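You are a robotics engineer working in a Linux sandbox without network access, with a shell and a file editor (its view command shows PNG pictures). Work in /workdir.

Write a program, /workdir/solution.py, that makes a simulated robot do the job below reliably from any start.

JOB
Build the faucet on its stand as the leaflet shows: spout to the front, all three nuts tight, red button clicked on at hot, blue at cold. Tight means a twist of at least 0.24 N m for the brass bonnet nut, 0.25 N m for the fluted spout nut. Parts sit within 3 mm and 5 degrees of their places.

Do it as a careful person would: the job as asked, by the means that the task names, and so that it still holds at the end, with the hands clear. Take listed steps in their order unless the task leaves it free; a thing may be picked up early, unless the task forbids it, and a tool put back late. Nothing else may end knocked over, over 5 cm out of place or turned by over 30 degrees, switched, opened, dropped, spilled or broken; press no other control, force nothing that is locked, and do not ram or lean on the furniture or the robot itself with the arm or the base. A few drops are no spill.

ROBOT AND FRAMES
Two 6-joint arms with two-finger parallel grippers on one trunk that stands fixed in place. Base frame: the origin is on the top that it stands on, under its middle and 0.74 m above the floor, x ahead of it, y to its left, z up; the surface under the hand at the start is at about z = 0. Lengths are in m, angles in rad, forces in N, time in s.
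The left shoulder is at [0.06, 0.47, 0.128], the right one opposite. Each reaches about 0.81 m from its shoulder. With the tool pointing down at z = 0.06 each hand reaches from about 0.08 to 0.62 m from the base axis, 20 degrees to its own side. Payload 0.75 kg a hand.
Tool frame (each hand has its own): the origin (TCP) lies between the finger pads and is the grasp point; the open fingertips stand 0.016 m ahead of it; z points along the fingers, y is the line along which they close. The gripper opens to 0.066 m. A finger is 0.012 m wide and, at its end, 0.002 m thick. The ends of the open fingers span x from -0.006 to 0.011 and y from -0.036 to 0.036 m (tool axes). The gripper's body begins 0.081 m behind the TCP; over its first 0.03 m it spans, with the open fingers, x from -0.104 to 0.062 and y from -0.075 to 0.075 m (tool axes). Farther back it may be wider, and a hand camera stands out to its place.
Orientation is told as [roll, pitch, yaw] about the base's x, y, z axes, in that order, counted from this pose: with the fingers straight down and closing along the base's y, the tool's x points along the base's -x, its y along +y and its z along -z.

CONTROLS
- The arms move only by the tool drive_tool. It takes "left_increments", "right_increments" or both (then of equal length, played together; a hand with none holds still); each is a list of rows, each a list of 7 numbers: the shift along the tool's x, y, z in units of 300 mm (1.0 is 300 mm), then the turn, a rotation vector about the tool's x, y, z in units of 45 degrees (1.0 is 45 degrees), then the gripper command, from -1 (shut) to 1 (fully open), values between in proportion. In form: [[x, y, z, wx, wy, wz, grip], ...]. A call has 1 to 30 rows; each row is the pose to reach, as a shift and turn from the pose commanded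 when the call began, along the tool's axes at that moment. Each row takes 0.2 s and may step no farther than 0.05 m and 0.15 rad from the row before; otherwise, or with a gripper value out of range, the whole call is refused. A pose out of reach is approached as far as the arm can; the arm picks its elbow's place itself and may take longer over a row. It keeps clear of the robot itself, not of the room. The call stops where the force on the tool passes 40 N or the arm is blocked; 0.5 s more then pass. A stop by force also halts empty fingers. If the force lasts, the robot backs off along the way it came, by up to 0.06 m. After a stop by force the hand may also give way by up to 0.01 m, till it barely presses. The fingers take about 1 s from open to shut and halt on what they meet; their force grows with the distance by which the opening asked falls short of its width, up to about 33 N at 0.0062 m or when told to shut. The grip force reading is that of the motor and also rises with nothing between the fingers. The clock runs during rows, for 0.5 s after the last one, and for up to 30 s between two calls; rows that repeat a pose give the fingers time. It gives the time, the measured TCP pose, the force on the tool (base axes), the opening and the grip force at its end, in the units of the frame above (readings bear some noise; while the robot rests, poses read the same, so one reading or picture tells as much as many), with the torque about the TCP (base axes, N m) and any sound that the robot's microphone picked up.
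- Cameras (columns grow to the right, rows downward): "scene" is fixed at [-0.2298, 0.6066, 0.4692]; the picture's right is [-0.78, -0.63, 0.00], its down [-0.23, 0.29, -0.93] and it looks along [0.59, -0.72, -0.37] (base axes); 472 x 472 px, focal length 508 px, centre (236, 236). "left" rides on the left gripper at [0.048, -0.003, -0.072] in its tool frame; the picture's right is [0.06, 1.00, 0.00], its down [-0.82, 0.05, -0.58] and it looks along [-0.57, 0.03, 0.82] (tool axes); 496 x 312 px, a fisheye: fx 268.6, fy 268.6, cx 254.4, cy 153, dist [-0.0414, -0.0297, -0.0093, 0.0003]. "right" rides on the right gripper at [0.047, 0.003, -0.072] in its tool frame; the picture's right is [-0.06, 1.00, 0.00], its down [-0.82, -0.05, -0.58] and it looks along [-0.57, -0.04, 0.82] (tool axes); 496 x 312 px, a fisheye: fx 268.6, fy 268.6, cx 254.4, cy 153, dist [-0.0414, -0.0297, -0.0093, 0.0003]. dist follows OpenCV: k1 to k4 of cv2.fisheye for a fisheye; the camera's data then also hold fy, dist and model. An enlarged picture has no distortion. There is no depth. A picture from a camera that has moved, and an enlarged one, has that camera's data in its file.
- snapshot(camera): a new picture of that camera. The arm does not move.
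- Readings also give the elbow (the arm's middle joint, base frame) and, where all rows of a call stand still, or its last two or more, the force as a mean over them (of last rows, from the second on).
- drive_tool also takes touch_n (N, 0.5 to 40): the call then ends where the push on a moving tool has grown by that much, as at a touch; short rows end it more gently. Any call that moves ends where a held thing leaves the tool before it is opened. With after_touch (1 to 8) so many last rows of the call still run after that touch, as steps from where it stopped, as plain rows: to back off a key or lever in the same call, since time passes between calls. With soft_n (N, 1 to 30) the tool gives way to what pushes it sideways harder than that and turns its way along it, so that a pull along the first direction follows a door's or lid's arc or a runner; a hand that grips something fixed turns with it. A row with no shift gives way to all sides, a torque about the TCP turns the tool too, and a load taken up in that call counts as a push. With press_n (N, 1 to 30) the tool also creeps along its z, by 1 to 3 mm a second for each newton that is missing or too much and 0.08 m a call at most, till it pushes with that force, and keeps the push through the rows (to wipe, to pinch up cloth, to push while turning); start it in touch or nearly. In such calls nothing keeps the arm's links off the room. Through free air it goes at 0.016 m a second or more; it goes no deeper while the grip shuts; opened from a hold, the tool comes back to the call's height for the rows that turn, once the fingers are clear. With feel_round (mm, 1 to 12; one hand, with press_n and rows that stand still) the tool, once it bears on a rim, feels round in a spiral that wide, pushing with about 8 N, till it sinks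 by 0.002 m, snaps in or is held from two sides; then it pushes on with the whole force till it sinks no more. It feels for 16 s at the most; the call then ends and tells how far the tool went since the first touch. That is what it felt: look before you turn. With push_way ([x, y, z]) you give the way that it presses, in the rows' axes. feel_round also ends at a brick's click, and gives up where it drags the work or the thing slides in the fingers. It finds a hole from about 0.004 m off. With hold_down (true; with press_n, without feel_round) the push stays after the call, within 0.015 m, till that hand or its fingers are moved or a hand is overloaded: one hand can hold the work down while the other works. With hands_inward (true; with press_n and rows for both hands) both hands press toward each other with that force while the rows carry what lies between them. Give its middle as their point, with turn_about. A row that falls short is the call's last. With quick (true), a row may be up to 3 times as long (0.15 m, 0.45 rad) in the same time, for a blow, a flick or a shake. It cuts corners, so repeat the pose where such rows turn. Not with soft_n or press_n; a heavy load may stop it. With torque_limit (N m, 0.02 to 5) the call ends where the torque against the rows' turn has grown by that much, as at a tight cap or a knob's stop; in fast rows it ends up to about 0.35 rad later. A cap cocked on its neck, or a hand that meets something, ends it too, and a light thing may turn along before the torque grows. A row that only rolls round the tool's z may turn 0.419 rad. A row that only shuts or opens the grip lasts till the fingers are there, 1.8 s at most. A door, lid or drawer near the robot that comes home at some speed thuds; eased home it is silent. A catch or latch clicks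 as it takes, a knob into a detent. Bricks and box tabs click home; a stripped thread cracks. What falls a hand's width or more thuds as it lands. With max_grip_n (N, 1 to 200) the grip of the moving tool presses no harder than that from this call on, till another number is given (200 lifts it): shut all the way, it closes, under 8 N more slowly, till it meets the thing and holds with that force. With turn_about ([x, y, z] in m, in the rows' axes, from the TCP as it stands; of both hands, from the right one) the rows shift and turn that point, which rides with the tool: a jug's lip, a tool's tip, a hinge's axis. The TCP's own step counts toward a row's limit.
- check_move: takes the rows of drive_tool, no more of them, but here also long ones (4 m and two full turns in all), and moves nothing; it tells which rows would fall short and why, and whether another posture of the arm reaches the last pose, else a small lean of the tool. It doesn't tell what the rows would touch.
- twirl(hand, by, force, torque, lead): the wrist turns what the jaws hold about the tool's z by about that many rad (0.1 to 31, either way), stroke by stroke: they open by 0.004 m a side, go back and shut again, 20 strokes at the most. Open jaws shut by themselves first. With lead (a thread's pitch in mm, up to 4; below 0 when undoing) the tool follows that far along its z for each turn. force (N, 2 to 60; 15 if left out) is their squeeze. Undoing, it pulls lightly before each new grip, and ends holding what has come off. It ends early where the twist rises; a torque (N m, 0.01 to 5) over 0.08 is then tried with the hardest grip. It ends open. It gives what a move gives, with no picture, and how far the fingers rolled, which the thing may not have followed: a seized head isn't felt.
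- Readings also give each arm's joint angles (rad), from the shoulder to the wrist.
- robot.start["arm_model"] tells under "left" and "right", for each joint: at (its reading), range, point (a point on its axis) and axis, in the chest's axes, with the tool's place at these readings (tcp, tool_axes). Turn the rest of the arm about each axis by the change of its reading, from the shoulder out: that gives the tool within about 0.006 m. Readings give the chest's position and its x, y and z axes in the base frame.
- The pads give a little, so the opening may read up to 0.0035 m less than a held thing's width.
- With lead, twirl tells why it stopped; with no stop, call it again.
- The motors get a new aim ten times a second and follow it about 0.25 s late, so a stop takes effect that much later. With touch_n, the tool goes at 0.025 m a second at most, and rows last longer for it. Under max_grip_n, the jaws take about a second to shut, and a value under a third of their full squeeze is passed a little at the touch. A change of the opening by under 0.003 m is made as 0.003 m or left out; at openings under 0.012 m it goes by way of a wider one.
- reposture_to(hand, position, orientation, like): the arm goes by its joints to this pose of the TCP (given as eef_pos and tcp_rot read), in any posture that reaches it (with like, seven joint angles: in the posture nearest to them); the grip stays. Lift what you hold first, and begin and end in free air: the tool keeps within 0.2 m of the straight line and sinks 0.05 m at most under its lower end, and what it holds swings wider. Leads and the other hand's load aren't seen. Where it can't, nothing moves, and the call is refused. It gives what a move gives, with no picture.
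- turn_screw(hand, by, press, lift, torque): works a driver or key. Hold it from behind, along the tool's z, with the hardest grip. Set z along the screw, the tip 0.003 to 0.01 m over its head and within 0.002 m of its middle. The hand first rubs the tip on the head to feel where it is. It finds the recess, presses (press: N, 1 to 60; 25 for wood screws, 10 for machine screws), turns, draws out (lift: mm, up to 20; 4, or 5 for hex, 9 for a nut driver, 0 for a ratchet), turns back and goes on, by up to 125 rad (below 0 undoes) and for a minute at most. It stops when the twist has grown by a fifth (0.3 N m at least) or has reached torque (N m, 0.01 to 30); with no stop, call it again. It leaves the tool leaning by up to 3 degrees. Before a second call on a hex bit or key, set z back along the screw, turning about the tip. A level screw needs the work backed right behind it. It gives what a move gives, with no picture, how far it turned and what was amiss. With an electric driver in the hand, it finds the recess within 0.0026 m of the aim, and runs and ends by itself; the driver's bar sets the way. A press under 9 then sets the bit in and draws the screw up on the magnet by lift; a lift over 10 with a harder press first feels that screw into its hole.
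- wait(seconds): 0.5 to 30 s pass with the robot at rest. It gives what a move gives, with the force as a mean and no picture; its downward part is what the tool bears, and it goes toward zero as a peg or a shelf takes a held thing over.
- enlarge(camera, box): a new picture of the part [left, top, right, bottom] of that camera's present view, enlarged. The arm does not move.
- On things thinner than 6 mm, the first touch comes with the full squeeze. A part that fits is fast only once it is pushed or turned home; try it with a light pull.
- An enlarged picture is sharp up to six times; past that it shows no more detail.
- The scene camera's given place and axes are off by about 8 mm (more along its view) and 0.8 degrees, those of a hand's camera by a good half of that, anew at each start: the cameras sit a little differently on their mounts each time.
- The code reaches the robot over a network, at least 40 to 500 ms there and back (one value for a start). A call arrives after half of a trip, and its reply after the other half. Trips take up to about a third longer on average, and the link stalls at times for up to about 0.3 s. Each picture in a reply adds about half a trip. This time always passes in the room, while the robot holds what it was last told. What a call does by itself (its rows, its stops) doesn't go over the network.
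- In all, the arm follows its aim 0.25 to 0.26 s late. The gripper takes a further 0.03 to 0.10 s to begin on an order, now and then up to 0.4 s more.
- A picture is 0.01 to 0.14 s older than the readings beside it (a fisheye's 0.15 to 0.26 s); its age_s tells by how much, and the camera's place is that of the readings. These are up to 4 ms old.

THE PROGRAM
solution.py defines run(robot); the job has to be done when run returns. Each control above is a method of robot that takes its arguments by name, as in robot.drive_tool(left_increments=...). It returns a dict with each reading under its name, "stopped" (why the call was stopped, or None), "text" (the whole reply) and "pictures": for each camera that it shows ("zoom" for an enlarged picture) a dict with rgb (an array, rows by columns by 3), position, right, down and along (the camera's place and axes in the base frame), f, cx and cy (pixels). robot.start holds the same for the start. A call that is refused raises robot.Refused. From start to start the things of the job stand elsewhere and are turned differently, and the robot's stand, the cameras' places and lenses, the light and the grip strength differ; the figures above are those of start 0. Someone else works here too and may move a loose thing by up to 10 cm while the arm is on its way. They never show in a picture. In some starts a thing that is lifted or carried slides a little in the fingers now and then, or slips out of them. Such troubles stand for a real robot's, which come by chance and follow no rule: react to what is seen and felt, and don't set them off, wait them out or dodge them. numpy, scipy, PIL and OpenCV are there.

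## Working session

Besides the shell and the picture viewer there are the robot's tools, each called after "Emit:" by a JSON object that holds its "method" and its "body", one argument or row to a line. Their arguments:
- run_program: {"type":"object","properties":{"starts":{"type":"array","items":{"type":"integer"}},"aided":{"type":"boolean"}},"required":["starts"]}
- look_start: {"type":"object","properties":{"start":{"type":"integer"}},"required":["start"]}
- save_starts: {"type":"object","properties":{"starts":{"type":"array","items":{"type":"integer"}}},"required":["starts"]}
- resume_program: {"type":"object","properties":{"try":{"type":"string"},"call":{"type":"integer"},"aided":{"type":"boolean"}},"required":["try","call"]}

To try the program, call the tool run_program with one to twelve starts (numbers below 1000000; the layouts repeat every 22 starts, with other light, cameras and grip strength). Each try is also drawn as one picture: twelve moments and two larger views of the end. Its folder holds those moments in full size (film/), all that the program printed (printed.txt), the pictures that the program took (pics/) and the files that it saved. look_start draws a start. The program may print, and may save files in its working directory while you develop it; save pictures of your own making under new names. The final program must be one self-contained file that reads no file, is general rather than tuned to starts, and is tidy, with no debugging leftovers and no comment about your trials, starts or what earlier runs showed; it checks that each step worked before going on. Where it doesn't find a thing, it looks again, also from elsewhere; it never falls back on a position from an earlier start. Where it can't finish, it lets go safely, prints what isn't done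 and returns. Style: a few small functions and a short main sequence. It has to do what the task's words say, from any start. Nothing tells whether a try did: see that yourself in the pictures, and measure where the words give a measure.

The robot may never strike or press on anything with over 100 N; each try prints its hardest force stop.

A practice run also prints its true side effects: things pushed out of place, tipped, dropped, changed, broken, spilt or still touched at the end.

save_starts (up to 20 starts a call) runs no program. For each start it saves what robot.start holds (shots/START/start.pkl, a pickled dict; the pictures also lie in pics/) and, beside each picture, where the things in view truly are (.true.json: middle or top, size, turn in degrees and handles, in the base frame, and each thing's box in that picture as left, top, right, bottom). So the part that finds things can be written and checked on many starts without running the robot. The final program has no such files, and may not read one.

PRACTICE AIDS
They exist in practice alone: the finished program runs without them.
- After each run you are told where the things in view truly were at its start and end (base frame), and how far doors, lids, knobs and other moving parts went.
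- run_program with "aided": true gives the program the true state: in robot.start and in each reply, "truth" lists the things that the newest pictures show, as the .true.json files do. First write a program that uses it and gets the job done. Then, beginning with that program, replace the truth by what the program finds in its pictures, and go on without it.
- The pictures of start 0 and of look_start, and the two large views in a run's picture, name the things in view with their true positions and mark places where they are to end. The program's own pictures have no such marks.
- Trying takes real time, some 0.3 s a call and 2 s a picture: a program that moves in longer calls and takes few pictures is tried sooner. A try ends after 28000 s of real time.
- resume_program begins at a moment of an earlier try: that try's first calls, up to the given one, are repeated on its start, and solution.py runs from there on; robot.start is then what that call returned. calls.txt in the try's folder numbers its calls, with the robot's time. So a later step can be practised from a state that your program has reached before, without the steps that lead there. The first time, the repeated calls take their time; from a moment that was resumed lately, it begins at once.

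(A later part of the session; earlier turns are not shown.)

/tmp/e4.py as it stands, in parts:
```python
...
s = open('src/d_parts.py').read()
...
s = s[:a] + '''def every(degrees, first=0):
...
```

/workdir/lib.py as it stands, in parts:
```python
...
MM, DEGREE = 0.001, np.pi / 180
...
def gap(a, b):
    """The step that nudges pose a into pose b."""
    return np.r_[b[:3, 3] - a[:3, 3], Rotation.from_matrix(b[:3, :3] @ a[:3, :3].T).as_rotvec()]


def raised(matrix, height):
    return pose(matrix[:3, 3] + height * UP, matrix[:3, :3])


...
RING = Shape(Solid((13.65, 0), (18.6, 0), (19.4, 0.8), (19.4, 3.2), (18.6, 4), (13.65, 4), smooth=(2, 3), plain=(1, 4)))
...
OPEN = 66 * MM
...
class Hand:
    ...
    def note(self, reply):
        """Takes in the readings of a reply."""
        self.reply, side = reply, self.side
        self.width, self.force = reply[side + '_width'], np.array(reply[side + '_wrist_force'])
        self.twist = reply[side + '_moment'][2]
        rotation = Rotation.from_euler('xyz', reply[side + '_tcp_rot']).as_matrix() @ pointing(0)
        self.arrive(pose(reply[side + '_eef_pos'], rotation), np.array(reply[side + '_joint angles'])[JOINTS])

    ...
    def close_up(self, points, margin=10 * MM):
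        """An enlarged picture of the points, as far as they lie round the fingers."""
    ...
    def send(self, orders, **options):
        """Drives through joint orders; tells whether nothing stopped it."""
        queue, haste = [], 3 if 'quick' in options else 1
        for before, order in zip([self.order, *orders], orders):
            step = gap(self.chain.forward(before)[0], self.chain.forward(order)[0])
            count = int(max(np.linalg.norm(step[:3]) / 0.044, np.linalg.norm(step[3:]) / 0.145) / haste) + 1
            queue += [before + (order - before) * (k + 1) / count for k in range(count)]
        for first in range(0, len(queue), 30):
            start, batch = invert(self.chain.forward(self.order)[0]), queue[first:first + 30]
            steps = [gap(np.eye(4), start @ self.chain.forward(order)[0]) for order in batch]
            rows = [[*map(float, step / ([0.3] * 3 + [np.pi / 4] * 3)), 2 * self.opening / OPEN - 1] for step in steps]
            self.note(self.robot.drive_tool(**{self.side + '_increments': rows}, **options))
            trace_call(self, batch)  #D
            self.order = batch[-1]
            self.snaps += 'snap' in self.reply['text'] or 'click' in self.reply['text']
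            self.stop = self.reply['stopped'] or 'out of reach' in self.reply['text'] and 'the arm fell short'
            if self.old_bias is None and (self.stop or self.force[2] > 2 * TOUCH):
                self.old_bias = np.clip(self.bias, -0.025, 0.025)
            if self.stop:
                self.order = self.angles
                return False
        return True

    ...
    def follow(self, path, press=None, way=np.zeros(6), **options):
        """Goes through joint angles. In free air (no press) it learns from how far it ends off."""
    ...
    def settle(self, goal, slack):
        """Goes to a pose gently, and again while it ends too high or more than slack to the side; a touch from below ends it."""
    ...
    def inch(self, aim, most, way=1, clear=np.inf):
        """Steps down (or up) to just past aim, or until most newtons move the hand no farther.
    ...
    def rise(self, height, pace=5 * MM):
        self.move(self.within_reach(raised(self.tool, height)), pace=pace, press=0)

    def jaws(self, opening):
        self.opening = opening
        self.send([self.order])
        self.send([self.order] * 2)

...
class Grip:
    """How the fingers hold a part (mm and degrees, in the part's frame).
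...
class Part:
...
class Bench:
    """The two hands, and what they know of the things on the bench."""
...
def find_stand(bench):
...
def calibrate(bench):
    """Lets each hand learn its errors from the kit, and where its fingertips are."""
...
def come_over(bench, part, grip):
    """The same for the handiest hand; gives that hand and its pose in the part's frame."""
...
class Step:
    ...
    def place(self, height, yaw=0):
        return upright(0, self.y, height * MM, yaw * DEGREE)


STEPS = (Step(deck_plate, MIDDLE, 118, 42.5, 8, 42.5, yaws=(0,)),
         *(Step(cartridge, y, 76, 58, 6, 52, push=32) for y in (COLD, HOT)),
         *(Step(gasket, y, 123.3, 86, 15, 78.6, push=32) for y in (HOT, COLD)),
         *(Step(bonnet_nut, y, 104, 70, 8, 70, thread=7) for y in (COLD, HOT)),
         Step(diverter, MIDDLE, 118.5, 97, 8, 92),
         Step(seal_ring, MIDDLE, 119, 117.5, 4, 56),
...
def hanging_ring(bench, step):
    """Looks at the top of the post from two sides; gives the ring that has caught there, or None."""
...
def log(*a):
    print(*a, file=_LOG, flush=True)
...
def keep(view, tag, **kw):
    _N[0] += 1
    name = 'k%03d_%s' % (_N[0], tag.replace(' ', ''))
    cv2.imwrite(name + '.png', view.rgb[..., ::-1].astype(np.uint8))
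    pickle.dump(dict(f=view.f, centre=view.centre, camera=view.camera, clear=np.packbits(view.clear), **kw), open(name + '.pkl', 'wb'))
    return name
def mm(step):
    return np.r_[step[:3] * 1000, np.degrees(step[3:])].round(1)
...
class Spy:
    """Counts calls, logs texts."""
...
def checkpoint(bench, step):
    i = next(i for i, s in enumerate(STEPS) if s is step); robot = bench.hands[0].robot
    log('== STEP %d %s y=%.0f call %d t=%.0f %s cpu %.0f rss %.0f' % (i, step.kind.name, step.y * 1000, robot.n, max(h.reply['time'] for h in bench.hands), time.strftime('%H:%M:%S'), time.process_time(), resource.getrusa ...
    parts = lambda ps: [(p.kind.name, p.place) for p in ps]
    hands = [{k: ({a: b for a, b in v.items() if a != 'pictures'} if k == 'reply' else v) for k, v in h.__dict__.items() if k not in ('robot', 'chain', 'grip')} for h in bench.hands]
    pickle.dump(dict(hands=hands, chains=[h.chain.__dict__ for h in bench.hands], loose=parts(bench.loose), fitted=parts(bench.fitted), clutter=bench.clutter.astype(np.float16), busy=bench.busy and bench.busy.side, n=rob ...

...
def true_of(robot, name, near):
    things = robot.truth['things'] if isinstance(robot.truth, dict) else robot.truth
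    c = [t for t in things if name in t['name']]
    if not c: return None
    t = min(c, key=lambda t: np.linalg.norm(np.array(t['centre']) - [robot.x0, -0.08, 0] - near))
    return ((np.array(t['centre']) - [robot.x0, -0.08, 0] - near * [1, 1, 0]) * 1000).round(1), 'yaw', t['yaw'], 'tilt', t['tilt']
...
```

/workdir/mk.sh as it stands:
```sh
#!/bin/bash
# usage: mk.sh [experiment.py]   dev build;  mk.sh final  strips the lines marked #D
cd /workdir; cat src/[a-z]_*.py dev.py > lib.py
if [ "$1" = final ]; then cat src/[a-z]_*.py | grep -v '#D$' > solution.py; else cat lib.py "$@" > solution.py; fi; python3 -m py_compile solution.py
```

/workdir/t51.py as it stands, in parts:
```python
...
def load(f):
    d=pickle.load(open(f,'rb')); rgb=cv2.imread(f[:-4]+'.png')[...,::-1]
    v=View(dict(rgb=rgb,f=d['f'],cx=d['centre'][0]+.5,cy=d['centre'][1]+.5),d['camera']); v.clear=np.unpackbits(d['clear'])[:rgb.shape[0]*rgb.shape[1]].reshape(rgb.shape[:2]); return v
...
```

```bash
cd /workdir; cat src/b_shapes.py | sed -n 1,140p; grep -n "^def \|^class " src/a_geometry.py src/e_scene.py; sed -n '/^def match(/,/^def match_hanging/p' src/*.py | head -90
```

```text
# ---------------------------------------------------------------- the parts' shapes

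def circle(radius, height, count=6):
    angles = np.arange(count) * 2 * np.pi / count
    return np.c_[radius * np.cos(angles), radius * np.sin(angles), np.full(count, height)]


class Solid:
    """A solid of revolution. Its profile (r, z in mm) runs outward, up, and back in; frame places its axis.

    Smooth corners of the profile show only against the background, plain ones not at all.
    """

    def __init__(self, *profile, frame=np.eye(4), smooth=(), plain=()):
        self.profile, self.frame, self.smooth, self.plain = np.array(profile) * MM, frame, smooth, plain
        self.normals = unit(np.roll(self.profile, -1, 0) - self.profile)[:, ::-1] * [1, -1]
        self.section = np.zeros((400, 200), np.uint8)
        cv2.fillPoly(self.section, [(np.array(profile) * 4).round().astype(np.int32) + [0, 1]], 1)
        self.section[:, 1:] = cv2.erode(self.section, np.ones((3, 3), np.uint8))[:, 1:]

    def holds(self, points):
        x, y, z = np.moveaxis(placed(invert(self.frame), points) * (4 / MM), -1, 0)
        return self.section[np.clip(z + 1.5, 0, 399).astype(int), np.minimum(np.hypot(x, y) + 0.5, 199).astype(int)] > 0

    def skin(self):
        """Points all over its surface."""
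        profile = np.vstack([self.profile, *(points for points, _ in segments(self.profile, 3 * MM))])
        return placed(self.frame, np.vstack([circle(r, z, int(r / (0.4 * MM)) + 1) for r, z in profile]))

    def lines(self, eye, spacing):
        """Its rims and flanks as seen from the eye."""
        eye = placed(invert(self.frame), eye)
        distance, lines = max(np.hypot(*eye[:2]), MM), []
        for k, (r, z) in enumerate(self.profile):
            if r == 0 or k in self.plain:
                continue
            out = circle(1, 0, int(2 * np.pi * r / spacing))
            before, after = (nr * (out @ eye - r) + nz * (eye[2] - z) > 0 for nr, nz in self.normals[[k - 1, k]])
            out = out[(before != after) | (before & (k not in self.smooth))]
            lines.append((out * r + z * UP, np.cross(UP, out)))
            (nr, nz), (r1, z1) = self.normals[k], self.profile[(k + 1) % len(self.profile)]
            cosine = (r - nz * (eye[2] - z) / nr) / distance if nr > 0.05 else 1
            for angle in (bearing(eye) + sign * np.arccos(cosine) for sign in (1, -1) if abs(cosine) < 1):
                out = np.array([np.cos(angle), np.sin(angle), 0])
                lines += segments([out * r + z * UP, out * r1 + z1 * UP], spacing)
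        return [(placed(self.frame, points), along @ self.frame[:3, :3].T, 0) for points, along in lines]


class Shape:
    """Solids, broken lines and unseen bulk (mm), with the origin in the middle of the part's foot."""

    def __init__(self, *solids, wires=(), bulk=()):
        self.solids, self.wires = solids, [np.array(wire) * MM for wire in wires]
        self.cloud = np.vstack([*(solid.skin() for solid in solids), *self.wires, np.reshape(bulk, (-1, 3)) * MM])
        self.size = np.linalg.norm(self.cloud, axis=1).max()
        self.middle = self.cloud.mean(0)
        self.radius = np.linalg.norm(self.cloud - self.middle, axis=1).max()
        self.round = len(solids) == 1 and not wires

    def outline(self, eye, spacing=1.2 * MM):
        lines = [(points, along, 0) for wire in self.wires for points, along in segments(wire, spacing)]
        lines = joined(lines + [line for solid in self.solids for line in solid.lines(eye, spacing)])
        rays = lines[0][:, None] + unit(eye - lines[0])[:, None] * np.geomspace(0.7 * MM, 60 * MM, 24)[:, None]
        hidden = np.any([solid.holds(rays).any(1) for solid in self.solids], 0)
        return [column[~hidden] for column in lines]


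def match(view, shape, place, shifts, turns, slack=0.5 * MM):
    """The shape's pose that suits the view best, within the shifts and turns from place, and how clearly it shows there."""
    def clarity(at, shifts):
        points, along, _ = shape.outline(placed(invert(at), view.eye))
        agreeing, seen = view.agreement(placed(at, points), along @ at[:3, :3].T, shifts, slack)
        return agreeing / np.maximum(seen, 0.3)

    scores = np.array([clarity(nudged(place, np.r_[0, 0, 0, vector]), shifts) for vector in turns])
    scores -= 0.05 * np.linalg.norm(turns, axis=1)[:, None] + 0.06 * np.linalg.norm(shifts, axis=1) / abs(shifts).max()
    best_turn, best_shift = np.unravel_index(scores.argmax(), scores.shape)
    place = nudged(place, np.r_[shifts[best_shift], turns[best_turn]])
    pixels = view.f * slack / np.linalg.norm(place[:3, 3] - view.eye)
    doubt = spread([0.01 * MM] * 3, [0.02 if shape.size > 0.1 else 1e-4] * 3)
    doubt[:3, :3] += shifts.T @ shifts / len(shifts)
    doubt[3:, 3:] += turns.T @ turns / len(turns)
    step, _, _ = fit(view, shape.outline, lambda more: invert(nudged(place, more)) @ view.camera, doubt, farthest=2 * pixels + 1)
    place = nudged(place, step)
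    return place, clarity(place, np.zeros((1, 3)))[0]


@lru_cache(None)
def rough_outline(shape, direction):
    return shape.outline(0.25 * unit(np.array(direction)), 2.2 * MM)[:2]


def hexagon(flats, height):
    return circle(flats / np.sqrt(3), height)[np.arange(7) % 6]


def arm_of_cross(k):
    frame = pose(11 * MM * UP, turn(k * np.pi / 2 * UP) @ turn([0, np.pi / 2, 0]))
    return Solid((0, 9), (4, 10), (3.5, 19), (6, 25), (6, 28), (3.5, 31), (0, 31), frame=frame, smooth=range(7))


def rod(start, end, radius):
    """A round rod between two points (x, z)."""
    run = np.subtract(end, start)
    frame = pose(np.insert(start, 1, 0) * MM, turn([0, np.arctan2(*run), 0]))
    return Solid((0, 0), (radius, 0), (radius, np.hypot(*run)), (0, np.hypot(*run)), frame=frame, smooth=[1], plain=[2])


def hole_of_plate(y):
    return Solid((13.7, 11.5), (20, 11.5), (20, 14), (13.7, 14), frame=pose((0, y, 0)), plain=(0, 1, 2))


PLATE = Shape(*map(hole_of_plate, (HOT, MIDDLE, COLD)),
              bulk=[(x, y, z) for x in range(-28, 29, 2) for y in range(-130, 131, 2) for z in (0, 14)
                    if np.hypot(x, max(abs(y) - 102, 0)) <= 28])
SIDE_POST = Shape(Solid((0, 0), (13, 0), (13, 28.5), (12, 31.5), (9.7, 31.5), (9.7, 2), (0, 2), smooth=[2]))
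MIDDLE_POST = Shape(Solid((0, 0), (13, 0), (13, 73.7), (12, 76.7), (7.4, 76.7), (7.4, 52), (0, 52), smooth=[2]))
CARTRIDGE = Shape(Solid((0, 0), (9, 0), (9, 23), (12, 23), (12, 27), (4, 27), (4, 67), (3, 70), (0, 70), smooth=[6]))
GASKET = Shape(Solid((4.6, 0), (12.5, 0), (12.5, 2.5), (4.6, 2.5)))
BONNET = Shape(Solid((13, 0), (16, 0), (16, 20), (14.4, 22), (4.7, 22), (4.7, 18.5), (13, 18.5), plain=(1, 2, 3, 6)),
               wires=[hexagon(32, 0), hexagon(32, 20), hexagon(29.2, 22), *zip(hexagon(32, 0)[1:], hexagon(32, 20)[1:])])
DOME = Shape(Solid((23.5, 0), (26.3, 0), (26.3, 2), (24.2, 4), (23.8, 24), (22.7, 30), (19.5, 34.2), (15, 36.5), (4.9, 38),
                   (4.9, 33), (16, 33), (21, 26), smooth=(4, 5, 6, 7), plain=(9, 10, 11)))
HANDLE = Shape(Solid((4.3, 0), (10.5, 0), (10.5, 18), (8.8, 20), (4.3, 20)), *map(arm_of_cross, range(4)))
RING = Shape(Solid((13.65, 0), (18.6, 0), (19.4, 0.8), (19.4, 3.2), (18.6, 4), (13.65, 4), smooth=(2, 3), plain=(1, 4)))
DIVERTER = Shape(Solid((0, 0), (6.5, 0), (6.5, 9), (4, 9), (4, 18), (6.5, 18), (6.5, 35), (5.5, 36), (0, 36), smooth=[6]))
CAP = Shape(Solid((0, 0), (19.1, 0), (19.1, 20), (17.9, 23.3), (11, 28), (0, 29), smooth=(2, 4)))
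BUTTON = Shape(Solid((0, 0), (10.4, 0), (10.4, 9.2), (9.8, 11.6), (0, 13.8), smooth=[2]))
HUB = Solid((13.7, 0), (20, 0), (20, 40), (18, 42), (13.7, 42), plain=[0])
SPOUT = Shape(HUB, rod((19, 20), (48, 22), 7.8), rod((48, 22), (132, 62), 7.8), rod((132, 62), (150, 61), 7.8),
              rod((160, 28), (160, 46), 10))

RING_SHIFTS = np.vstack([lattice(7 * MM, MM, BACK, LEFT) + height * MM * UP for height in range(-9, 7, 3)])
RING_TILTS = np.vstack([circle(0, 0, 1), circle(0.22, 0, 8), circle(0.45, 0, 12), circle(0.66, 0, 16)])
# A ring may hang on the top of the middle post. For each tilt: how far out and how high its middle then is.
RING_HANGS = [pose((out * way + height * UP) * MM, turn(angle * DEGREE * np.cross(UP, way))) @ pose(-2 * MM * UP)
              for angle, out, height in ((22, 0.5, 116.5), (31, 1.5, 116.5), (40, 3.4, 117), (48, 5, 119), (56, 6.8, 118.5),
                                         (66, 9, 117.5), (77, 11.5, 115))
src/a_geometry.py:24:class Trouble(Exception):
src/a_geometry.py:30:def turn(vector):
src/a_geometry.py:34:def pose(position=(0, 0, 0), rotation=np.eye(3)):
src/a_geometry.py:40:def nudged(matrix, step):
src/a_geometry.py:45:def gap(a, b):
src/a_geometry.py:50:def raised(matrix, height):
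src/a_geometry.py:54:def placed(matrix, points):
src/a_geometry.py:58:def pointing(yaw, lean=0.0):
src/a_geometry.py:63:def upright(x, y, z, yaw=0.0):
src/a_geometry.py:67:def bearing(vector):
src/a_geometry.py:71:def wrapped(angle, period=2 * np.pi):
src/a_geometry.py:75:def tilt(matrix):
src/a_geometry.py:80:def lattice(reach, step, *axes):
src/a_geometry.py:86:def invert(matrix):
src/a_geometry.py:90:def spread(*deviations):
src/a_geometry.py:95:def unit(vectors):
src/a_geometry.py:99:def slopes(function, size, step=1e-5):
src/a_geometry.py:107:def camera_pose(picture):
src/a_geometry.py:112:class View:
src/a_geometry.py:193:def fit(view, outline, camera_at, doubt, farthest=45, bent=lambda points, step: points):
src/a_geometry.py:222:def segments(corners, spacing):
src/a_geometry.py:229:def joined(lines):
src/a_geometry.py:248:def sides(rectangle, height):
src/a_geometry.py:255:def kit_outline(eye):
src/a_geometry.py:268:def slid(x, y, yaw):
src/a_geometry.py:272:def with_board_slid(points, slide):
src/a_geometry.py:276:def overhead(view, xs, ys, height):
src/a_geometry.py:282:def find_kit(view):
src/e_scene.py:16:def cells(points):
src/e_scene.py:21:def swollen(image, radius):
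src/e_scene.py:26:def relief(points):
src/e_scene.py:33:def tones(view):
src/e_scene.py:42:def coloured(tone, colour):
src/e_scene.py:46:def tumbles(kind):
src/e_scene.py:55:class Survey:
src/e_scene.py:191:def settled(shape, place):
src/e_scene.py:202:def footprint(part, margin):
src/e_scene.py:208:class Room:
def match(view, shape, place, shifts, turns, slack=0.5 * MM):
    """The shape's pose that suits the view best, within the shifts and turns from place, and how clearly it shows there."""
    def clarity(at, shifts):
        points, along, _ = shape.outline(placed(invert(at), view.eye))
        agreeing, seen = view.agreement(placed(at, points), along @ at[:3, :3].T, shifts, slack)
        return agreeing / np.maximum(seen, 0.3)

    scores = np.array([clarity(nudged(place, np.r_[0, 0, 0, vector]), shifts) for vector in turns])
    scores -= 0.05 * np.linalg.norm(turns, axis=1)[:, None] + 0.06 * np.linalg.norm(shifts, axis=1) / abs(shifts).max()
    best_turn, best_shift = np.unravel_index(scores.argmax(), scores.shape)
    place = nudged(place, np.r_[shifts[best_shift], turns[best_turn]])
    pixels = view.f * slack / np.linalg.norm(place[:3, 3] - view.eye)
    doubt = spread([0.01 * MM] * 3, [0.02 if shape.size > 0.1 else 1e-4] * 3)
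    doubt[:3, :3] += shifts.T @ shifts / len(shifts)
    doubt[3:, 3:] += turns.T @ turns / len(turns)
    step, _, _ = fit(view, shape.outline, lambda more: invert(nudged(place, more)) @ view.camera, doubt, farthest=2 * pixels + 1)
    place = nudged(place, step)
    return place, clarity(place, np.zeros((1, 3)))[0]


@lru_cache(None)
def rough_outline(shape, direction):
    return shape.outline(0.25 * unit(np.array(direction)), 2.2 * MM)[:2]


def hexagon(flats, height):
    return circle(flats / np.sqrt(3), height)[np.arange(7) % 6]


def arm_of_cross(k):
    frame = pose(11 * MM * UP, turn(k * np.pi / 2 * UP) @ turn([0, np.pi / 2, 0]))
    return Solid((0, 9), (4, 10), (3.5, 19), (6, 25), (6, 28), (3.5, 31), (0, 31), frame=frame, smooth=range(7))


def rod(start, end, radius):
    """A round rod between two points (x, z)."""
    run = np.subtract(end, start)
    frame = pose(np.insert(start, 1, 0) * MM, turn([0, np.arctan2(*run), 0]))
    return Solid((0, 0), (radius, 0), (radius, np.hypot(*run)), (0, np.hypot(*run)), frame=frame, smooth=[1], plain=[2])


def hole_of_plate(y):
    return Solid((13.7, 11.5), (20, 11.5), (20, 14), (13.7, 14), frame=pose((0, y, 0)), plain=(0, 1, 2))


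PLATE = Shape(*map(hole_of_plate, (HOT, MIDDLE, COLD)),
              bulk=[(x, y, z) for x in range(-28, 29, 2) for y in range(-130, 131, 2) for z in (0, 14)
                    if np.hypot(x, max(abs(y) - 102, 0)) <= 28])
SIDE_POST = Shape(Solid((0, 0), (13, 0), (13, 28.5), (12, 31.5), (9.7, 31.5), (9.7, 2), (0, 2), smooth=[2]))
MIDDLE_POST = Shape(Solid((0, 0), (13, 0), (13, 73.7), (12, 76.7), (7.4, 76.7), (7.4, 52), (0, 52), smooth=[2]))
CARTRIDGE = Shape(Solid((0, 0), (9, 0), (9, 23), (12, 23), (12, 27), (4, 27), (4, 67), (3, 70), (0, 70), smooth=[6]))
GASKET = Shape(Solid((4.6, 0), (12.5, 0), (12.5, 2.5), (4.6, 2.5)))
BONNET = Shape(Solid((13, 0), (16, 0), (16, 20), (14.4, 22), (4.7, 22), (4.7, 18.5), (13, 18.5), plain=(1, 2, 3, 6)),
               wires=[hexagon(32, 0), hexagon(32, 20), hexagon(29.2, 22), *zip(hexagon(32, 0)[1:], hexagon(32, 20)[1:])])
DOME = Shape(Solid((23.5, 0), (26.3, 0), (26.3, 2), (24.2, 4), (23.8, 24), (22.7, 30), (19.5, 34.2), (15, 36.5), (4.9, 38),
                   (4.9, 33), (16, 33), (21, 26), smooth=(4, 5, 6, 7), plain=(9, 10, 11)))
HANDLE = Shape(Solid((4.3, 0), (10.5, 0), (10.5, 18), (8.8, 20), (4.3, 20)), *map(arm_of_cross, range(4)))
RING = Shape(Solid((13.65, 0), (18.6, 0), (19.4, 0.8), (19.4, 3.2), (18.6, 4), (13.65, 4), smooth=(2, 3), plain=(1, 4)))
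DIVERTER = Shape(Solid((0, 0), (6.5, 0), (6.5, 9), (4, 9), (4, 18), (6.5, 18), (6.5, 35), (5.5, 36), (0, 36), smooth=[6]))
CAP = Shape(Solid((0, 0), (19.1, 0), (19.1, 20), (17.9, 23.3), (11, 28), (0, 29), smooth=(2, 4)))
BUTTON = Shape(Solid((0, 0), (10.4, 0), (10.4, 9.2), (9.8, 11.6), (0, 13.8), smooth=[2]))
HUB = Solid((13.7, 0), (20, 0), (20, 40), (18, 42), (13.7, 42), plain=[0])
SPOUT = Shape(HUB, rod((19, 20), (48, 22), 7.8), rod((48, 22), (132, 62), 7.8), rod((132, 62), (150, 61), 7.8),
              rod((160, 28), (160, 46), 10))

RING_SHIFTS = np.vstack([lattice(7 * MM, MM, BACK, LEFT) + height * MM * UP for height in range(-9, 7, 3)])
RING_TILTS = np.vstack([circle(0, 0, 1), circle(0.22, 0, 8), circle(0.45, 0, 12), circle(0.66, 0, 16)])
# A ring may hang on the top of the middle post. For each tilt: how far out and how high its middle then is.
RING_HANGS = [pose((out * way + height * UP) * MM, turn(angle * DEGREE * np.cross(UP, way))) @ pose(-2 * MM * UP)
              for angle, out, height in ((22, 0.5, 116.5), (31, 1.5, 116.5), (40, 3.4, 117), (48, 5, 119), (56, 6.8, 118.5),
                                         (66, 9, 117.5), (77, 11.5, 115))
              for way in circle(1, 0, 20)]


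def fit_ring(view, place):
    """A ring's pose close to place, and the share of its outline that fits; the fingers may have squeezed it oval."""
    across = unit(view.camera[:3, 0] @ place[:3, :3] * [1, 1, 0])
    oval = np.diag([1, 1, 0]) - 2 * np.outer(across, across)
    doubt = spread([1.5 * MM] * 3, 0.08, 0.08, 1e-4, 0.02)
    step, _, share = fit(view, RING.outline, lambda more: invert(nudged(place, more[:6])) @ view.camera, doubt,
                         farthest=15, bent=lambda points, more: points + more[6] * points @ oval)
    return nudged(place, step[:6]), share


def match_ring(view, place):
    """The same for a ring that may have shifted farther, or hang cocked."""
    best = fit_ring(view, place)
    for vector in RING_TILTS:
        if best[1] < 0.7:
            start = nudged(upright(*place[:3, 3], bearing(place[:, 0])), np.r_[0, 0, 0, vector])
```

```bash
cd /workdir; sed -n 630,690p runs/067_start131/calls.txt | tr '\n' ';' | sed 's/drive_tool/d/g'; echo; ls runs | tail -30 | tr '\n' ' '; for r in runs/066_*; do echo $r; grep -E "set spout|swing" $r/dev.log | grep -v plan | cut -c1-150 | tail -12; done | head -120
```

```text
630 1124.9 s enlarge;631 1126.3 s d;632 1127.4 s d;633 1129.2 s d;634 1130.6 s d;635 1132.0 s d;636 1133.4 s d;637 1134.8 s d;638 1136.1 s d;639 1138.1 s d;640 1139.5 s d;641 1140.9 s d;642 1142.3 s d;643 1143.7 s d;644 1144.8 s d;645 1146.0 s d;646 1147.1 s d;647 1148.3 s d;648 1148.6 s enlarge;649 1151.4 s d;650 1153.8 s d;651 1154.0 s enlarge;652 1160.8 s d;653 1161.1 s enlarge;654 1161.6 s enlarge;655 1165.3 s d;656 1166.7 s d;657 1167.9 s d;658 1169.2 s d;659 1170.4 s d;660 1171.6 s d;661 1172.8 s d;662 1174.0 s d;663 1175.2 s d;664 1176.5 s d;665 1177.7 s d;666 1178.9 s d;667 1180.9 s d;668 1185.9 s d;669 1186.2 s enlarge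;670 1186.6 s enlarge;671 1198.0 s d;672 1199.6 s d;673 1199.9 s enlarge;674 1200.3 s enlarge;675 1210.0 s d;676 1210.3 s enlarge;677 1211.7 s d;678 1212.8 s d;679 1214.4 s d;680 1215.6 s d;681 1216.8 s d;682 1218.0 s d;683 1219.2 s d;684 1220.3 s d;685 1221.7 s d;686 1222.9 s d;687 1224.0 s d;688 1225.2 s d;689 1226.4 s d;690 1227.6 s d;
065_start94 065_start95 065_start96 065_start97 065_start98 065_start99 066_start114 066_start115 066_start116 066_start117 066_start118 066_start119 066_start120 066_start121 066_start122 066_start123 066_start124 066_start125 067_start126 067_start127 067_start128 067_start129 067_start130 067_start131 067_start132 067_start133 067_start134 067_start135 067_start136 067_start137 runs/066_start114
   set spout k063 (0.0 -0.0 57.6 y-170 t2.3) moved [ 0.  -0.  -2.4  2.6] c 0.42  slide [ 0.6 -0.2]
    swing [ 0.7 -7.8 -0.1 -1.   0.5  1.7] [-11.4 -23.4   1.6]
    swing [ 0.4 -2.1 -0.6 -1.3  0.5 -0.8] [-11.3 -26.    1.2]
    swing [ 0.5 -0.5 -0.3 -1.5  0.5 -0.8] [ -9.9 -24.8   3.5]
    swing [ 0.5  0.4 -0.5 -1.4  0.4 -0.4] [-13.  -28.4   0.7]
   set spout k064 (0.0 -0.0 60.9 y-179 t0.7) moved [ 0.  -0.   0.9  1.1] c 0.40  slide [ 0.6 -0.5]
runs/066_start115
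   set spout k063 (-0.0 -0.0 57.6 y180 t1.5) moved [-0.  -0.  -2.4 -8. ] c 0.34  slide [0.6 0.1]
runs/066_start116
   set spout k058 (-0.0 0.0 61.2 y-180 t0.5) moved [-0.   0.   1.2 -7.9] c 0.33  slide [ 0.6 -0.1]
runs/066_start117
   set spout k066 (0.0 -0.0 57.7 y-177 t1.2) moved [ 0.  -0.  -2.3 -5.6] c 0.39  slide [0.4 0. ]
    swing [ 0.2 -3.5 -0.  -0.6  0.2  1.1] [ -6.  -13.9   0.2]
    swing [ 0.4 -2.8  0.2 -0.9  0.3  0.2] [-12.2 -24.3   0.8]
    swing [ 0.2 -1.9  0.  -1.2  0.2 -0. ] [ -9.8 -21.9   2.6]
    swing [ 0.3 -0.2  0.1 -1.3  0.1 -0.6] [-12.7 -25.3   1. ]
   set spout k067 (0.0 -0.0 60.9 y-179 t1.1) moved [ 0.  -0.   0.9  1.2] c 0.41  slide [ 0.2 -0.1]
runs/066_start118
   set spout k065 (0.0 -0.0 55.9 y-179 t2.6) moved [ 0.  -0.  -4.1 -6.9] c 0.35  slide [ 0.2 -0. ]
runs/066_start119
   set spout k048 (-0.0 -0.0 60.5 y179 t1.8) moved [-0.  -0.   0.5 -8.6] c 0.38  slide [ 0.9 -0.2]
runs/066_start120
   set spout k048 (-0.0 0.0 59.6 y-180 t0.3) moved [-0.   0.  -0.4 -7.6] c 0.35  slide [0.1 0.1]
runs/066_start121
   set spout k051 (0.0 -0.0 58.9 y-179 t1.5) moved [ 0.  -0.  -1.1 -6.9] c 0.38  slide [0.5 0.2]
runs/066_start122
   set spout k051 (0.0 -0.0 59.5 y-177 t1.4) moved [ 0.  -0.  -0.5 -4.9] c 0.34  slide [ 0.  -0.3]
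    swing [ 0.3 -5.2 -0.2 -1.   0.1  1.4] [ -4.9 -22.1  -0.4]
    swing [ 0.  -0.9 -0.3 -1.2 -0.  -0.6] [ -5.2 -24.6   1.1]
    swing [ 0.  -0.2 -0.3 -1.2 -0.  -0.6] [ -6.5 -22.5   1.5]
    swing [ 0.   0.3 -0.4 -1.3 -0.  -0.4] [ -6.4 -23.1   3.9]
   set spout k052 (-0.0 -0.0 56.5 y-180 t1.9) moved [-0.  -0.  -3.5  0.7] c 0.33  slide [ 0.  -0.5]
runs/066_start123
   set spout k085 (0.0 -0.0 60.8 y-176 t2.0) moved [ 0.  -0.   0.8 -3.9] c 0.34  slide [0.5 0.2]
    swing [ 0.5 -5.9 -0.4 -1.1 -0.   0.9] [ -7.1 -24.8   0.3]
    swing [ 0.2 -1.3 -0.7 -1.2  0.2 -0.6] [ -4.6 -20.4   7.8]
    swing [ 0.1 -0.4 -0.4 -1.3  0.2 -0.5] [ -4.2 -22.3   2.7]
    swing [ 0.1  0.1 -0.4 -1.2  0.1 -0.2] [ -4.6 -22.9   4.6]
   set spout k086 (0.0 -0.0 58.3 y-180 t2.2) moved [ 0.  -0.  -1.7  0.6] c 0.33  slide [ 0.5 -0. ]
runs/066_start124
   set spout k072 (-0.0 -0.0 58.6 y-176 t1.6) moved [-0.  -0.  -1.4 -3.8] c 0.37  slide [0.8 0.2]
    swing [ 0.9 -5.7  0.  -0.9  0.6  1. ] [ -9.5 -24.5   0.2]
    swing [ 1.  -2.2 -0.3 -1.1  0.6 -0.6] [-12.2 -25.3   2.7]
    swing [ 1.  -1.5 -0.2 -1.1  0.6 -0.6] [ -8.4 -24.    2.1]
    swing [ 1.  -1.1 -0.1 -1.4  0.7 -0.5] [ -7.5 -23.3   3.6]
   set spout k073 (-0.0 -0.0 59.2 y-180 t1.8) moved [-0.  -0.  -0.8  0.8] c 0.39  slide [0.8 0.1]
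runs/066_start125
   set spout k063 (0.0 -0.0 59.1 y-176 t1.2) moved [ 0.  -0.  -0.9 -4.4] c 0.34  slide [ 0.2 -0.2]
    swing [ 0.4 -5.8 -0.1 -1.4  0.3  0.7] [ -5.8 -22.3   4.6]
    swing [ 0.3 -2.7 -0.1 -1.7  0.4 -0.4] [ -7.7 -27.7   4.1]
    swing [ 0.1 -1.6 -0.2 -1.8  0.2 -0.6] [ -5.1 -24.2   4.7]
    swing [ 0.5  0.1 -0.3 -1.8  0.3 -0.3] [ -6.5 -25.8   6.6]
   set spout k064 (-0.0 -0.0 57.0 y-179 t1.7) moved [-0.  -0.  -3.   1.2] c 0.33  slide [ 0.4 -0.4]
```

```bash
cd /workdir; ls shots | tr '\n' ' '; pkill -f "sleep 20"; ps -ef | grep -v grep | grep -E "mem.log|sleep" | head; cp -r src src_bak11; sed -n '/^def match_ring/,$p' src/b_shapes.py; sed -n '/^class View/,/^def segments/p' src/a_geometry.py
```

```text
0 1 10 11 12 13 14 15 16 17 18 19 2 20 21 22 23 24 25 26 27 3 4 44 45 5 6 7 8 9 agent    31538  8085  0 05:04 ?        00:00:00 sleep 60
def match_ring(view, place):
    """The same for a ring that may have shifted farther, or hang cocked."""
    best = fit_ring(view, place)
    for vector in RING_TILTS:
        if best[1] < 0.7:
            start = nudged(upright(*place[:3, 3], bearing(place[:, 0])), np.r_[0, 0, 0, vector])
            start, _ = match(view, RING, start, RING_SHIFTS, np.zeros((1, 3)), 0.7 * MM)
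            best = max(best, fit_ring(view, start), key=lambda sighting: sighting[1])
    return best


def match_hanging_ring(view):
    """The pose of a ring that hangs on the top of the middle post, or None; seen edge-on, it cannot be told."""
    best, least = None, 0.47
    for start in RING_HANGS:
        if unit(view.eye - start[:3, 3]) @ start[:3, 2] > 0.3:
            place, _ = match(view, RING, start, lattice(2 * MM, MM, BACK, LEFT, UP), np.zeros((1, 3)), 0.7 * MM)
            place, share = fit_ring(view, place)
            shift, swing = np.linalg.norm(gap(start, place).reshape(2, 3), axis=1)
            if share > least and shift < 3.5 * MM and swing < 0.2 and tilt(place) > 16 * DEGREE:
                best, least = place, share
    return best
class View:
    """An undistorted picture with its camera's pose in the kit's frame."""

    def __init__(self, picture, camera, fingers=()):
        self.rgb = picture['rgb']
        self.f, self.centre = picture['f'], np.array([picture['cx'], picture['cy']]) - 0.5
        self.camera, self.grains = camera, {}
        self.clear = np.zeros(self.rgb.shape[:2], np.uint8)
        self.clear[3:-3, 3:-3] = 1
        for corners in fingers:
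            hull = cv2.convexHull(self.pixels(corners, np.eye(4)).round().astype(np.int32))
            cv2.fillConvexPoly(self.clear, hull, 0)

    @property
    def eye(self):
        return self.camera[:3, 3]

    def pixels(self, points, camera=None):
        camera = self.camera if camera is None else camera
        local = (points - camera[:3, 3]) @ camera[:3, :3]
        return np.clip(self.centre + self.f * local[..., :2] / np.maximum(local[..., 2:], 1e-4), -2e4, 2e4)

    def colours(self, pixels):
        return cv2.remap(np.float32(self.rgb), pixels.astype(np.float32), None, cv2.INTER_LINEAR, borderMode=cv2.BORDER_REPLICATE)

    def shows(self, pixels):
        x, y = np.clip(pixels.round().astype(int), 0, np.array(self.clear.shape[::-1]) - 1).T
        return self.clear[y, x].T > 0

    def trace(self, points, along, camera=None):
        """An outline's pixels and its normals there."""
        at = self.pixels(points, camera)
        run = unit(self.pixels(points + 1e-5 * along, camera) - at)
        return at, run[..., ::-1] * [-1, 1]

    def smooth(self):
        return cv2.GaussianBlur(np.float32(self.rgb), None, 0.7)

    def grain(self, blur):
        """How clearly an edge runs through each pixel, as a vector at twice its normal's angle, and whether the pixel is clear.

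        To save memory, these are bytes, with 128 for 0 and 255 for 1.
        """
        if blur not in self.grains:
            dx, dy = (cv2.Sobel(self.smooth(), -1, *order, scale=1 / 8) for order in ((1, 0), (0, 1)))
            grain = np.dstack([(dx * dx - dy * dy).sum(2), 2 * (dx * dy).sum(2)]) * self.clear[..., None]
            grain /= (dx * dx + dy * dy).sum(2, keepdims=True) + 40
            self.grains[blur] = np.uint8(np.dstack([cv2.GaussianBlur(grain, None, blur), self.clear]) * 127 + 128.5)
        return self.grains[blur]

    def agreement(self, points, along, shifts, slack):
        """For each shift of an outline: how much of it runs along edges (within about slack), and how much is in view."""
        middle, axes = shifts.mean(0), self.camera[:3, :3]
        _, normal = self.trace(points + middle, along)
        a, b = (shifts @ axes).astype(np.float32), ((points - self.eye) @ axes).astype(np.float32)
        scale = np.float32(self.f) / np.maximum(a[:, 2:] + b[:, 2], np.float32(MM))
        x, y = ((a[:, k:k + 1] + b[:, k]) * scale + np.float32(self.centre[k]) for k in (0, 1))
        blur = max(0.6, round(2 * slack * float(np.median(scale[0]))) / 2)
        weights = np.zeros((len(points), 3, 2), np.float32)
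        weights[:, 0, 0], weights[:, 1, 0], weights[:, 2, 1] = normal[:, 0] ** 2 - normal[:, 1] ** 2, 2 * normal.prod(1), 1
        grain = cv2.remap(self.grain(blur), x, y, cv2.INTER_LINEAR, borderValue=(128, 128, 128)) - np.float32(128)
        return (grain.reshape(len(shifts), -1) @ weights.reshape(-1, 2)).T / (127 * len(points))

    def edges(self, at, normal, tint, reach):
        """How far along each normal the strongest edge lies, and its strength.

        An outline runs anticlockwise round what it bounds; tint weighs the colours so that this is
        the brighter side, or is zero where any change of colour will do.
        """
        offsets = np.arange(-np.ceil(reach.max()) - 2, np.ceil(reach.max()) + 2.1, 0.5)
        across = at[:, None] + offsets[:, None] * normal[:, None]
        change = -2 * gaussian_filter1d(self.colours(across), 1.6, axis=1, order=1)
        score = np.where(tint.any(1)[:, None], (change * tint[:, None]).sum(2), np.linalg.norm(change, axis=2))
        peaks = (score >= np.roll(score, 1, 1)) & (score > np.roll(score, -1, 1)) & (abs(offsets) <= reach[:, None])
        merit = np.where(peaks & self.shows(across), score * np.exp(-(offsets / reach[:, None]) ** 2), 0)
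        best, rows = np.clip(merit.argmax(1), 1, len(offsets) - 2), np.arange(len(at))
        before, peak, after = (score[rows, best + k] for k in (-1, 0, 1))
        offset = offsets[best] + np.clip(0.25 * (before - after) / np.minimum(before - 2 * peak + after, -1e-6), -0.5, 0.5)
        return offset, np.where(merit[rows, best] > 0, peak, 0)


def fit(view, outline, camera_at, doubt, farthest=45, bent=lambda points, step: points):
    """Lays an outline onto the view's edges.

    camera_at(step) is the camera's pose in the outline's frame, bent(points, step) tells where the outline's points then lie,
    and doubt is the covariance of step.
    Gives the step, the information that the edges hold about it, and the share of them that fit.
    """
    prior, step = np.linalg.inv(doubt), np.zeros(len(doubt))
    for narrowing in (1, 1, 0.6, 0.35, 0.2, 0.1, 0.05, 0):
        camera = camera_at(step)
        lines = outline(camera[:3, 3])
        seen = view.shows(view.pixels(lines[0], camera))
        if seen.sum() < 15:
            return 0 * step, 0 * doubt, 0.0
        points, along, tint = (column[seen] for column in lines)
        at, normal = view.trace(bent(points, step), along, camera)
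        _, jacobian = slopes(lambda more: (view.pixels(bent(points, step + more), camera_at(step + more)) * normal).sum(1),
                             len(step))
        reach = 2 + np.minimum(3 * np.sqrt(((jacobian @ doubt) * jacobian).sum(1)), farthest) * narrowing
        offset, strength = view.edges(at, normal, tint, reach)
        more = 0 * step
        for _ in range(8):
            trust = 3 * (strength > 7) / (1 + (3 * (jacobian @ more - offset) / reach) ** 2) ** 2
            information = (jacobian.T * trust) @ jacobian
            more = np.linalg.solve(information + prior, (jacobian.T * trust) @ offset - prior @ step)
        step = step + more
    return step, information, np.mean((strength > 7) & (abs(offset) < 0.8))


def segments(corners, spacing):
```

Emit:
{"method": "save_starts", "body": {
  "starts": [131]
}}

```text
shots/131: start.pkl, pics/000_scene.true.json, pics/000_right.true.json, pics/000_left.true.json
```

```bash
cd /workdir; ps -o pid,cmd -p 8085 | cut -c1-250; cat > x10.py <<'EOF'

def ring_truth(bench, hand, tag):
    at = np.array([0, 0, 0.058])
    view = hand.close_up(at + RING.cloud, 18 * MM)
    log('  RING', tag, keep(view, tag)[:4], true_of(hand.robot, 'ring', at), 'w %.1f' % (hand.width / MM), hand.force)

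def run(robot):
    start, now = pickle.load(open('/workdir/shots/131/start.pkl', 'rb')), robot.start
    spy = Spy(robot, 667); spy.start = start
    bench = Bench(spy)
    for h in bench.hands:
        h.note(now); h.order = h.angles
    spy.x0 = 0.389
    right = bench.hands[0]
    right.opening = OPEN
    right.rise(60 * MM)
    find_stand(bench); calibrate(bench)
    bench.fitted = [Part(s.kind, s.place(s.seat - s.thread)) for s in STEPS[:8]]
    step = STEPS[8]
    checkpoint(bench, step)
    print(hanging_ring(bench, step))
    hand = bench.busy
    ring_truth(bench, hand, 'before')
    off = true_of(hand.robot, 'ring', np.array([0, 0, 0.058]))[0]
    way = np.degrees(np.arctan2(off[1], off[0]))
    part = Part(seal_ring, step.place(step.seat))
    grip = Grip(0.6, 62, 38, 50, spins=(way + 90, way - 90), pitches=(0, 4, -4, 8, -8))
    hand, hold = come_over(bench, part, grip)
    tool = part.place @ hold
    hand.settle(raised(tool, 4 * MM), 0.6 * MM)
    hand.inch(tool, 4)
    hand.follow([hand.angles], 0)
    log(mm(gap(tool, hand.tool)))
    ring_truth(bench, hand, 'down')
    for w in (44, 38, 34, 0):
        hand.jaws(w * MM)
        log(mm(gap(tool, hand.tool)))
        ring_truth(bench, hand, 'shut%d' % w)
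    hand.jaws(60 * MM)
    ring_truth(bench, hand, 'open')
    hand.rise(80 * MM)
    ring_truth(bench, hand, 'up')
EOF
./mk.sh x10.py
```

```text
  PID CMD
 8085 bash /dev/fd/3
```

Emit:
{"method": "resume_program", "body": {
  "try": "067_start131",
  "call": 667,
  "aided": true
}}

```text
start 131: the program crashed; ended at 1223 s after 15 calls; force stops 1, the hardest at 40 N; side effects: none; picture: runs/069_start131/film.png
truly, at the start (base frame, m): chrome deck plate middle [0.509, -0.08, 0.019], turned -90.0 degrees; valve cartridge middle [0.346, 0.115, 0.047], turned -90.0 degrees; fiber gasket middle [0.346, 0.172, 0.022], turned -90.0 degrees; chrome dome middle [0.416, 0.128, 0.031], turned -90.0 degrees; cross handle middle [0.428, 0.257, 0.022], turned 53.0 degrees; spout seal ring middle [0.54, -0.325, 0.022], turned -90.0 degrees; valve cartridge middle [0.346, -0.275, 0.047], turned -90.0 degrees; fiber gasket middle [0.346, -0.332, 0.022], turned -90.0 degrees; chrome dome middle [0.428, -0.297, 0.031], turned -125.0 degrees; cross handle middle [0.435, -0.417, 0.022], turned 93.0 degrees; spout seal ring middle [0.54, -0.395, 0.022], turned -90.0 degrees; swing spout middle [0.539, 0.169, 0.045], turned -180.0 degrees; spray diverter middle [0.494, -0.381, 0.03], turned -161.0 degrees; brass bonnet nut middle [0.352, 0.235, 0.023], turned -90.0 degrees; red index button middle [0.482, 0.185, 0.019], turned -90.0 degrees; brass bonnet nut middle [0.341, -0.402, 0.023], turned -24.0 degrees
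truly, at the end (base frame, m): chrome deck plate middle [0.386, -0.078, 0.049], turned -89.0 degrees; valve cartridge middle [0.387, 0.022, 0.087], turned -105.0 degrees; fiber gasket middle [0.386, 0.022, 0.079], turned -105.0 degrees; chrome dome middle [0.415, 0.128, 0.031], turned -90.0 degrees; cross handle middle [0.427, 0.257, 0.022], turned 53.0 degrees; spout seal ring middle [0.391, -0.072, 0.058], turned -54.0 degrees; valve cartridge middle [0.388, -0.181, 0.087], turned -75.0 degrees; fiber gasket middle [0.389, -0.181, 0.079], turned -45.0 degrees; chrome dome middle [0.427, -0.297, 0.031], turned -125.0 degrees; cross handle middle [0.434, -0.417, 0.022], turned 93.0 degrees; spout seal ring middle [0.539, -0.395, 0.022], turned -90.0 degrees; swing spout middle [0.538, 0.169, 0.045], turned -180.0 degrees; spray diverter middle [0.388, -0.08, 0.11], turned -110.0 degrees; brass bonnet nut middle [0.386, 0.022, 0.074], turned -168.0 degrees; red index button middle [0.481, 0.185, 0.019], turned -90.0 degrees; brass bonnet nut middle [0.388, -0.181, 0.074], turned 55.0 degrees
Traceback (most recent call last):
  File "solution.py", line 2076, in run
    find_stand(bench); calibrate(bench)
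                       ~~~~~~~~~^^^^^^^
  File "solution.py", line 1262, in calibrate
    views = [bench.look_from(hand, 0, *where)
             ~~~~~~~~~~~~~~~^^^^^^^^^^^^^^^^^
  File "solution.py", line 1237, in look_from
    self.travel(hand, pose([x, y * hand.outward, z], pointing(-inward * hand.outward, lean)))
    ~~~~~~~~~~~^^^^^^^^^^^^^^^^^^^^^^^^^^^^^^^^^^^^^^^^^^^^^^^^^^^^^^^^^^^^^^^^^^^^^^^^^^^^^^
  File "solution.py", line 1232, in travel
    hand.move(*map(hand.within_reach, way))
    ~~~~~~~~~^^^^^^^^^^^^^^^^^^^^^^^^^^^^^^
  File "solution.py", line 765, in move
    if not self.follow(self.path(goals, pace), press):
                       ~~~~~~~~~^^^^^^^^^^^^^
  File "solution.py", line 760, in path
    raise Trouble('a place is out of reach')
<run_path>.Trouble: a place is out of reach
```

```bash
cd /workdir; ls runs | tail -4; cat runs/069_start131/dev.log | cut -c1-260; cat runs/069_start131/trace.log | cut -c1-220; tail -18 runs/069_start131/calls.txt
```

```text
067_start135
067_start136
067_start137
069_start131
   restate [-0.  -0.1  0.3 -0.  -0.   0. ] [4.9 5.6 3. ] True
   restate [-0.1  0.   0.1 -0.1 -0.1 -0. ] [ 2.2 -1.2  1. ] True
  LOCATE FAILED 0.31 k001_locate
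  LOCATE FAILED 0.26 k002_locate
   locate 1 0.42 [  99.9 -146.7  -27.2   10.9   14.7  -11. ]
#668 r rows 15 (388.3 -84.8 238.0 h43 l11) F [-12. -12.  -8.] w 65.9/66.0 lag [ 1. 46. -7.  1.  7.  1.] bias [0. 0. 0. 0. 0. 0.] dq [0. 0. 0. 0. 0. 0.]
#671 l rows 7 (220.6 330.2 271.3 h-29 l1) F [ 8. -6.  6.] w 66.0/66.0 lag [  8. -22.   2.  -0.   7.   7.] bias [0. 0. 0. 0. 0. 0.] dq [0. 0. 0. 0. 0. 0.]
#672 r rows 10 (330.0 -149.3 278.7 h0 l0) F [8. 9. 3.] w 65.9/66.0 lag [  1. -44.   3.  -1.   1.   7.] bias [0. 0. 0. 0. 0. 0.] dq [  37. -180.  123.  -78.  235.  789.]
#674 r rows 30 (165.5 107.4 237.7 h-12 l1) F [1. 2. 4.] w 65.9/66.0 lag [  3.  -1. -19.   1.   5.  -3.] bias [-2. -4.  2.  1. -2.  4.] dq [  178.   404.  -516.     1.    98. -2745.]
#675 r rows 8 (166.9 97.8 220.3 h-0 l0) F [-3. -6.  1.] w 65.9/66.0 lag [  2.  -8.   1.  -0. -10.  -3.] bias [-2. -4.  2.  1. -2.  4.] dq [  11.   37.   -6.    1.  -17. -198.]
#677 r rows 16 (165.8 97.3 218.5 h40 l0) F [ -8. -14.  -4.] w 65.9/66.0 lag [ -1.   1. -21.   1.   7.  -6.] bias [-1. -4.  1.  0. -4.  2.] dq [   0.   -9.   22.   -4.  -20. -699.]
#679 r rows 30 (175.3 89.2 220.3 h-117 l1) F [ -7. -13.  -8.] w 65.9/66.0 lag [  2. -11. -13.  -3.   4.   7.] bias [-2.  1. -9.  2.  2.  0.] dq [  20.   16.  -35.    8.   13. 2757.]
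#680 r rows 30 (183.1 79.5 203.0 h86 l1) F [ 0. -0.  1.] w 65.9/66.0 lag [  2.  -7. -21.  -3.   8.   2.] bias [-2.  1. -9.  2.  2.  0.] dq [  21.   19.   26.    2.  -31. 2766.]
#681 r rows 4 (181.9 76.4 201.4 h86 l0) F [ 0. -1.  3.] w 65.9/66.0 lag [  1.   3. -17.  -2.   5.   0.] bias [-2.  1. -9.  2.  2.  0.] dq [  1.   5.  -4.  -1. -12.   2.]
665 1177.7 s drive_tool
666 1178.9 s drive_tool
667 1180.9 s drive_tool
668 1184.7 s drive_tool
669 1185.7 s reposture_to
670 1186.7 s reposture_to
671 1189.0 s drive_tool
672 1191.8 s drive_tool
673 1192.0 s enlarge
674 1199.3 s drive_tool
675 1201.7 s drive_tool
676 1202.0 s enlarge
677 1206.3 s drive_tool
678 1206.6 s enlarge
679 1213.8 s drive_tool
680 1220.5 s drive_tool
681 1222.2 s drive_tool
682 1222.5 s enlarge
```

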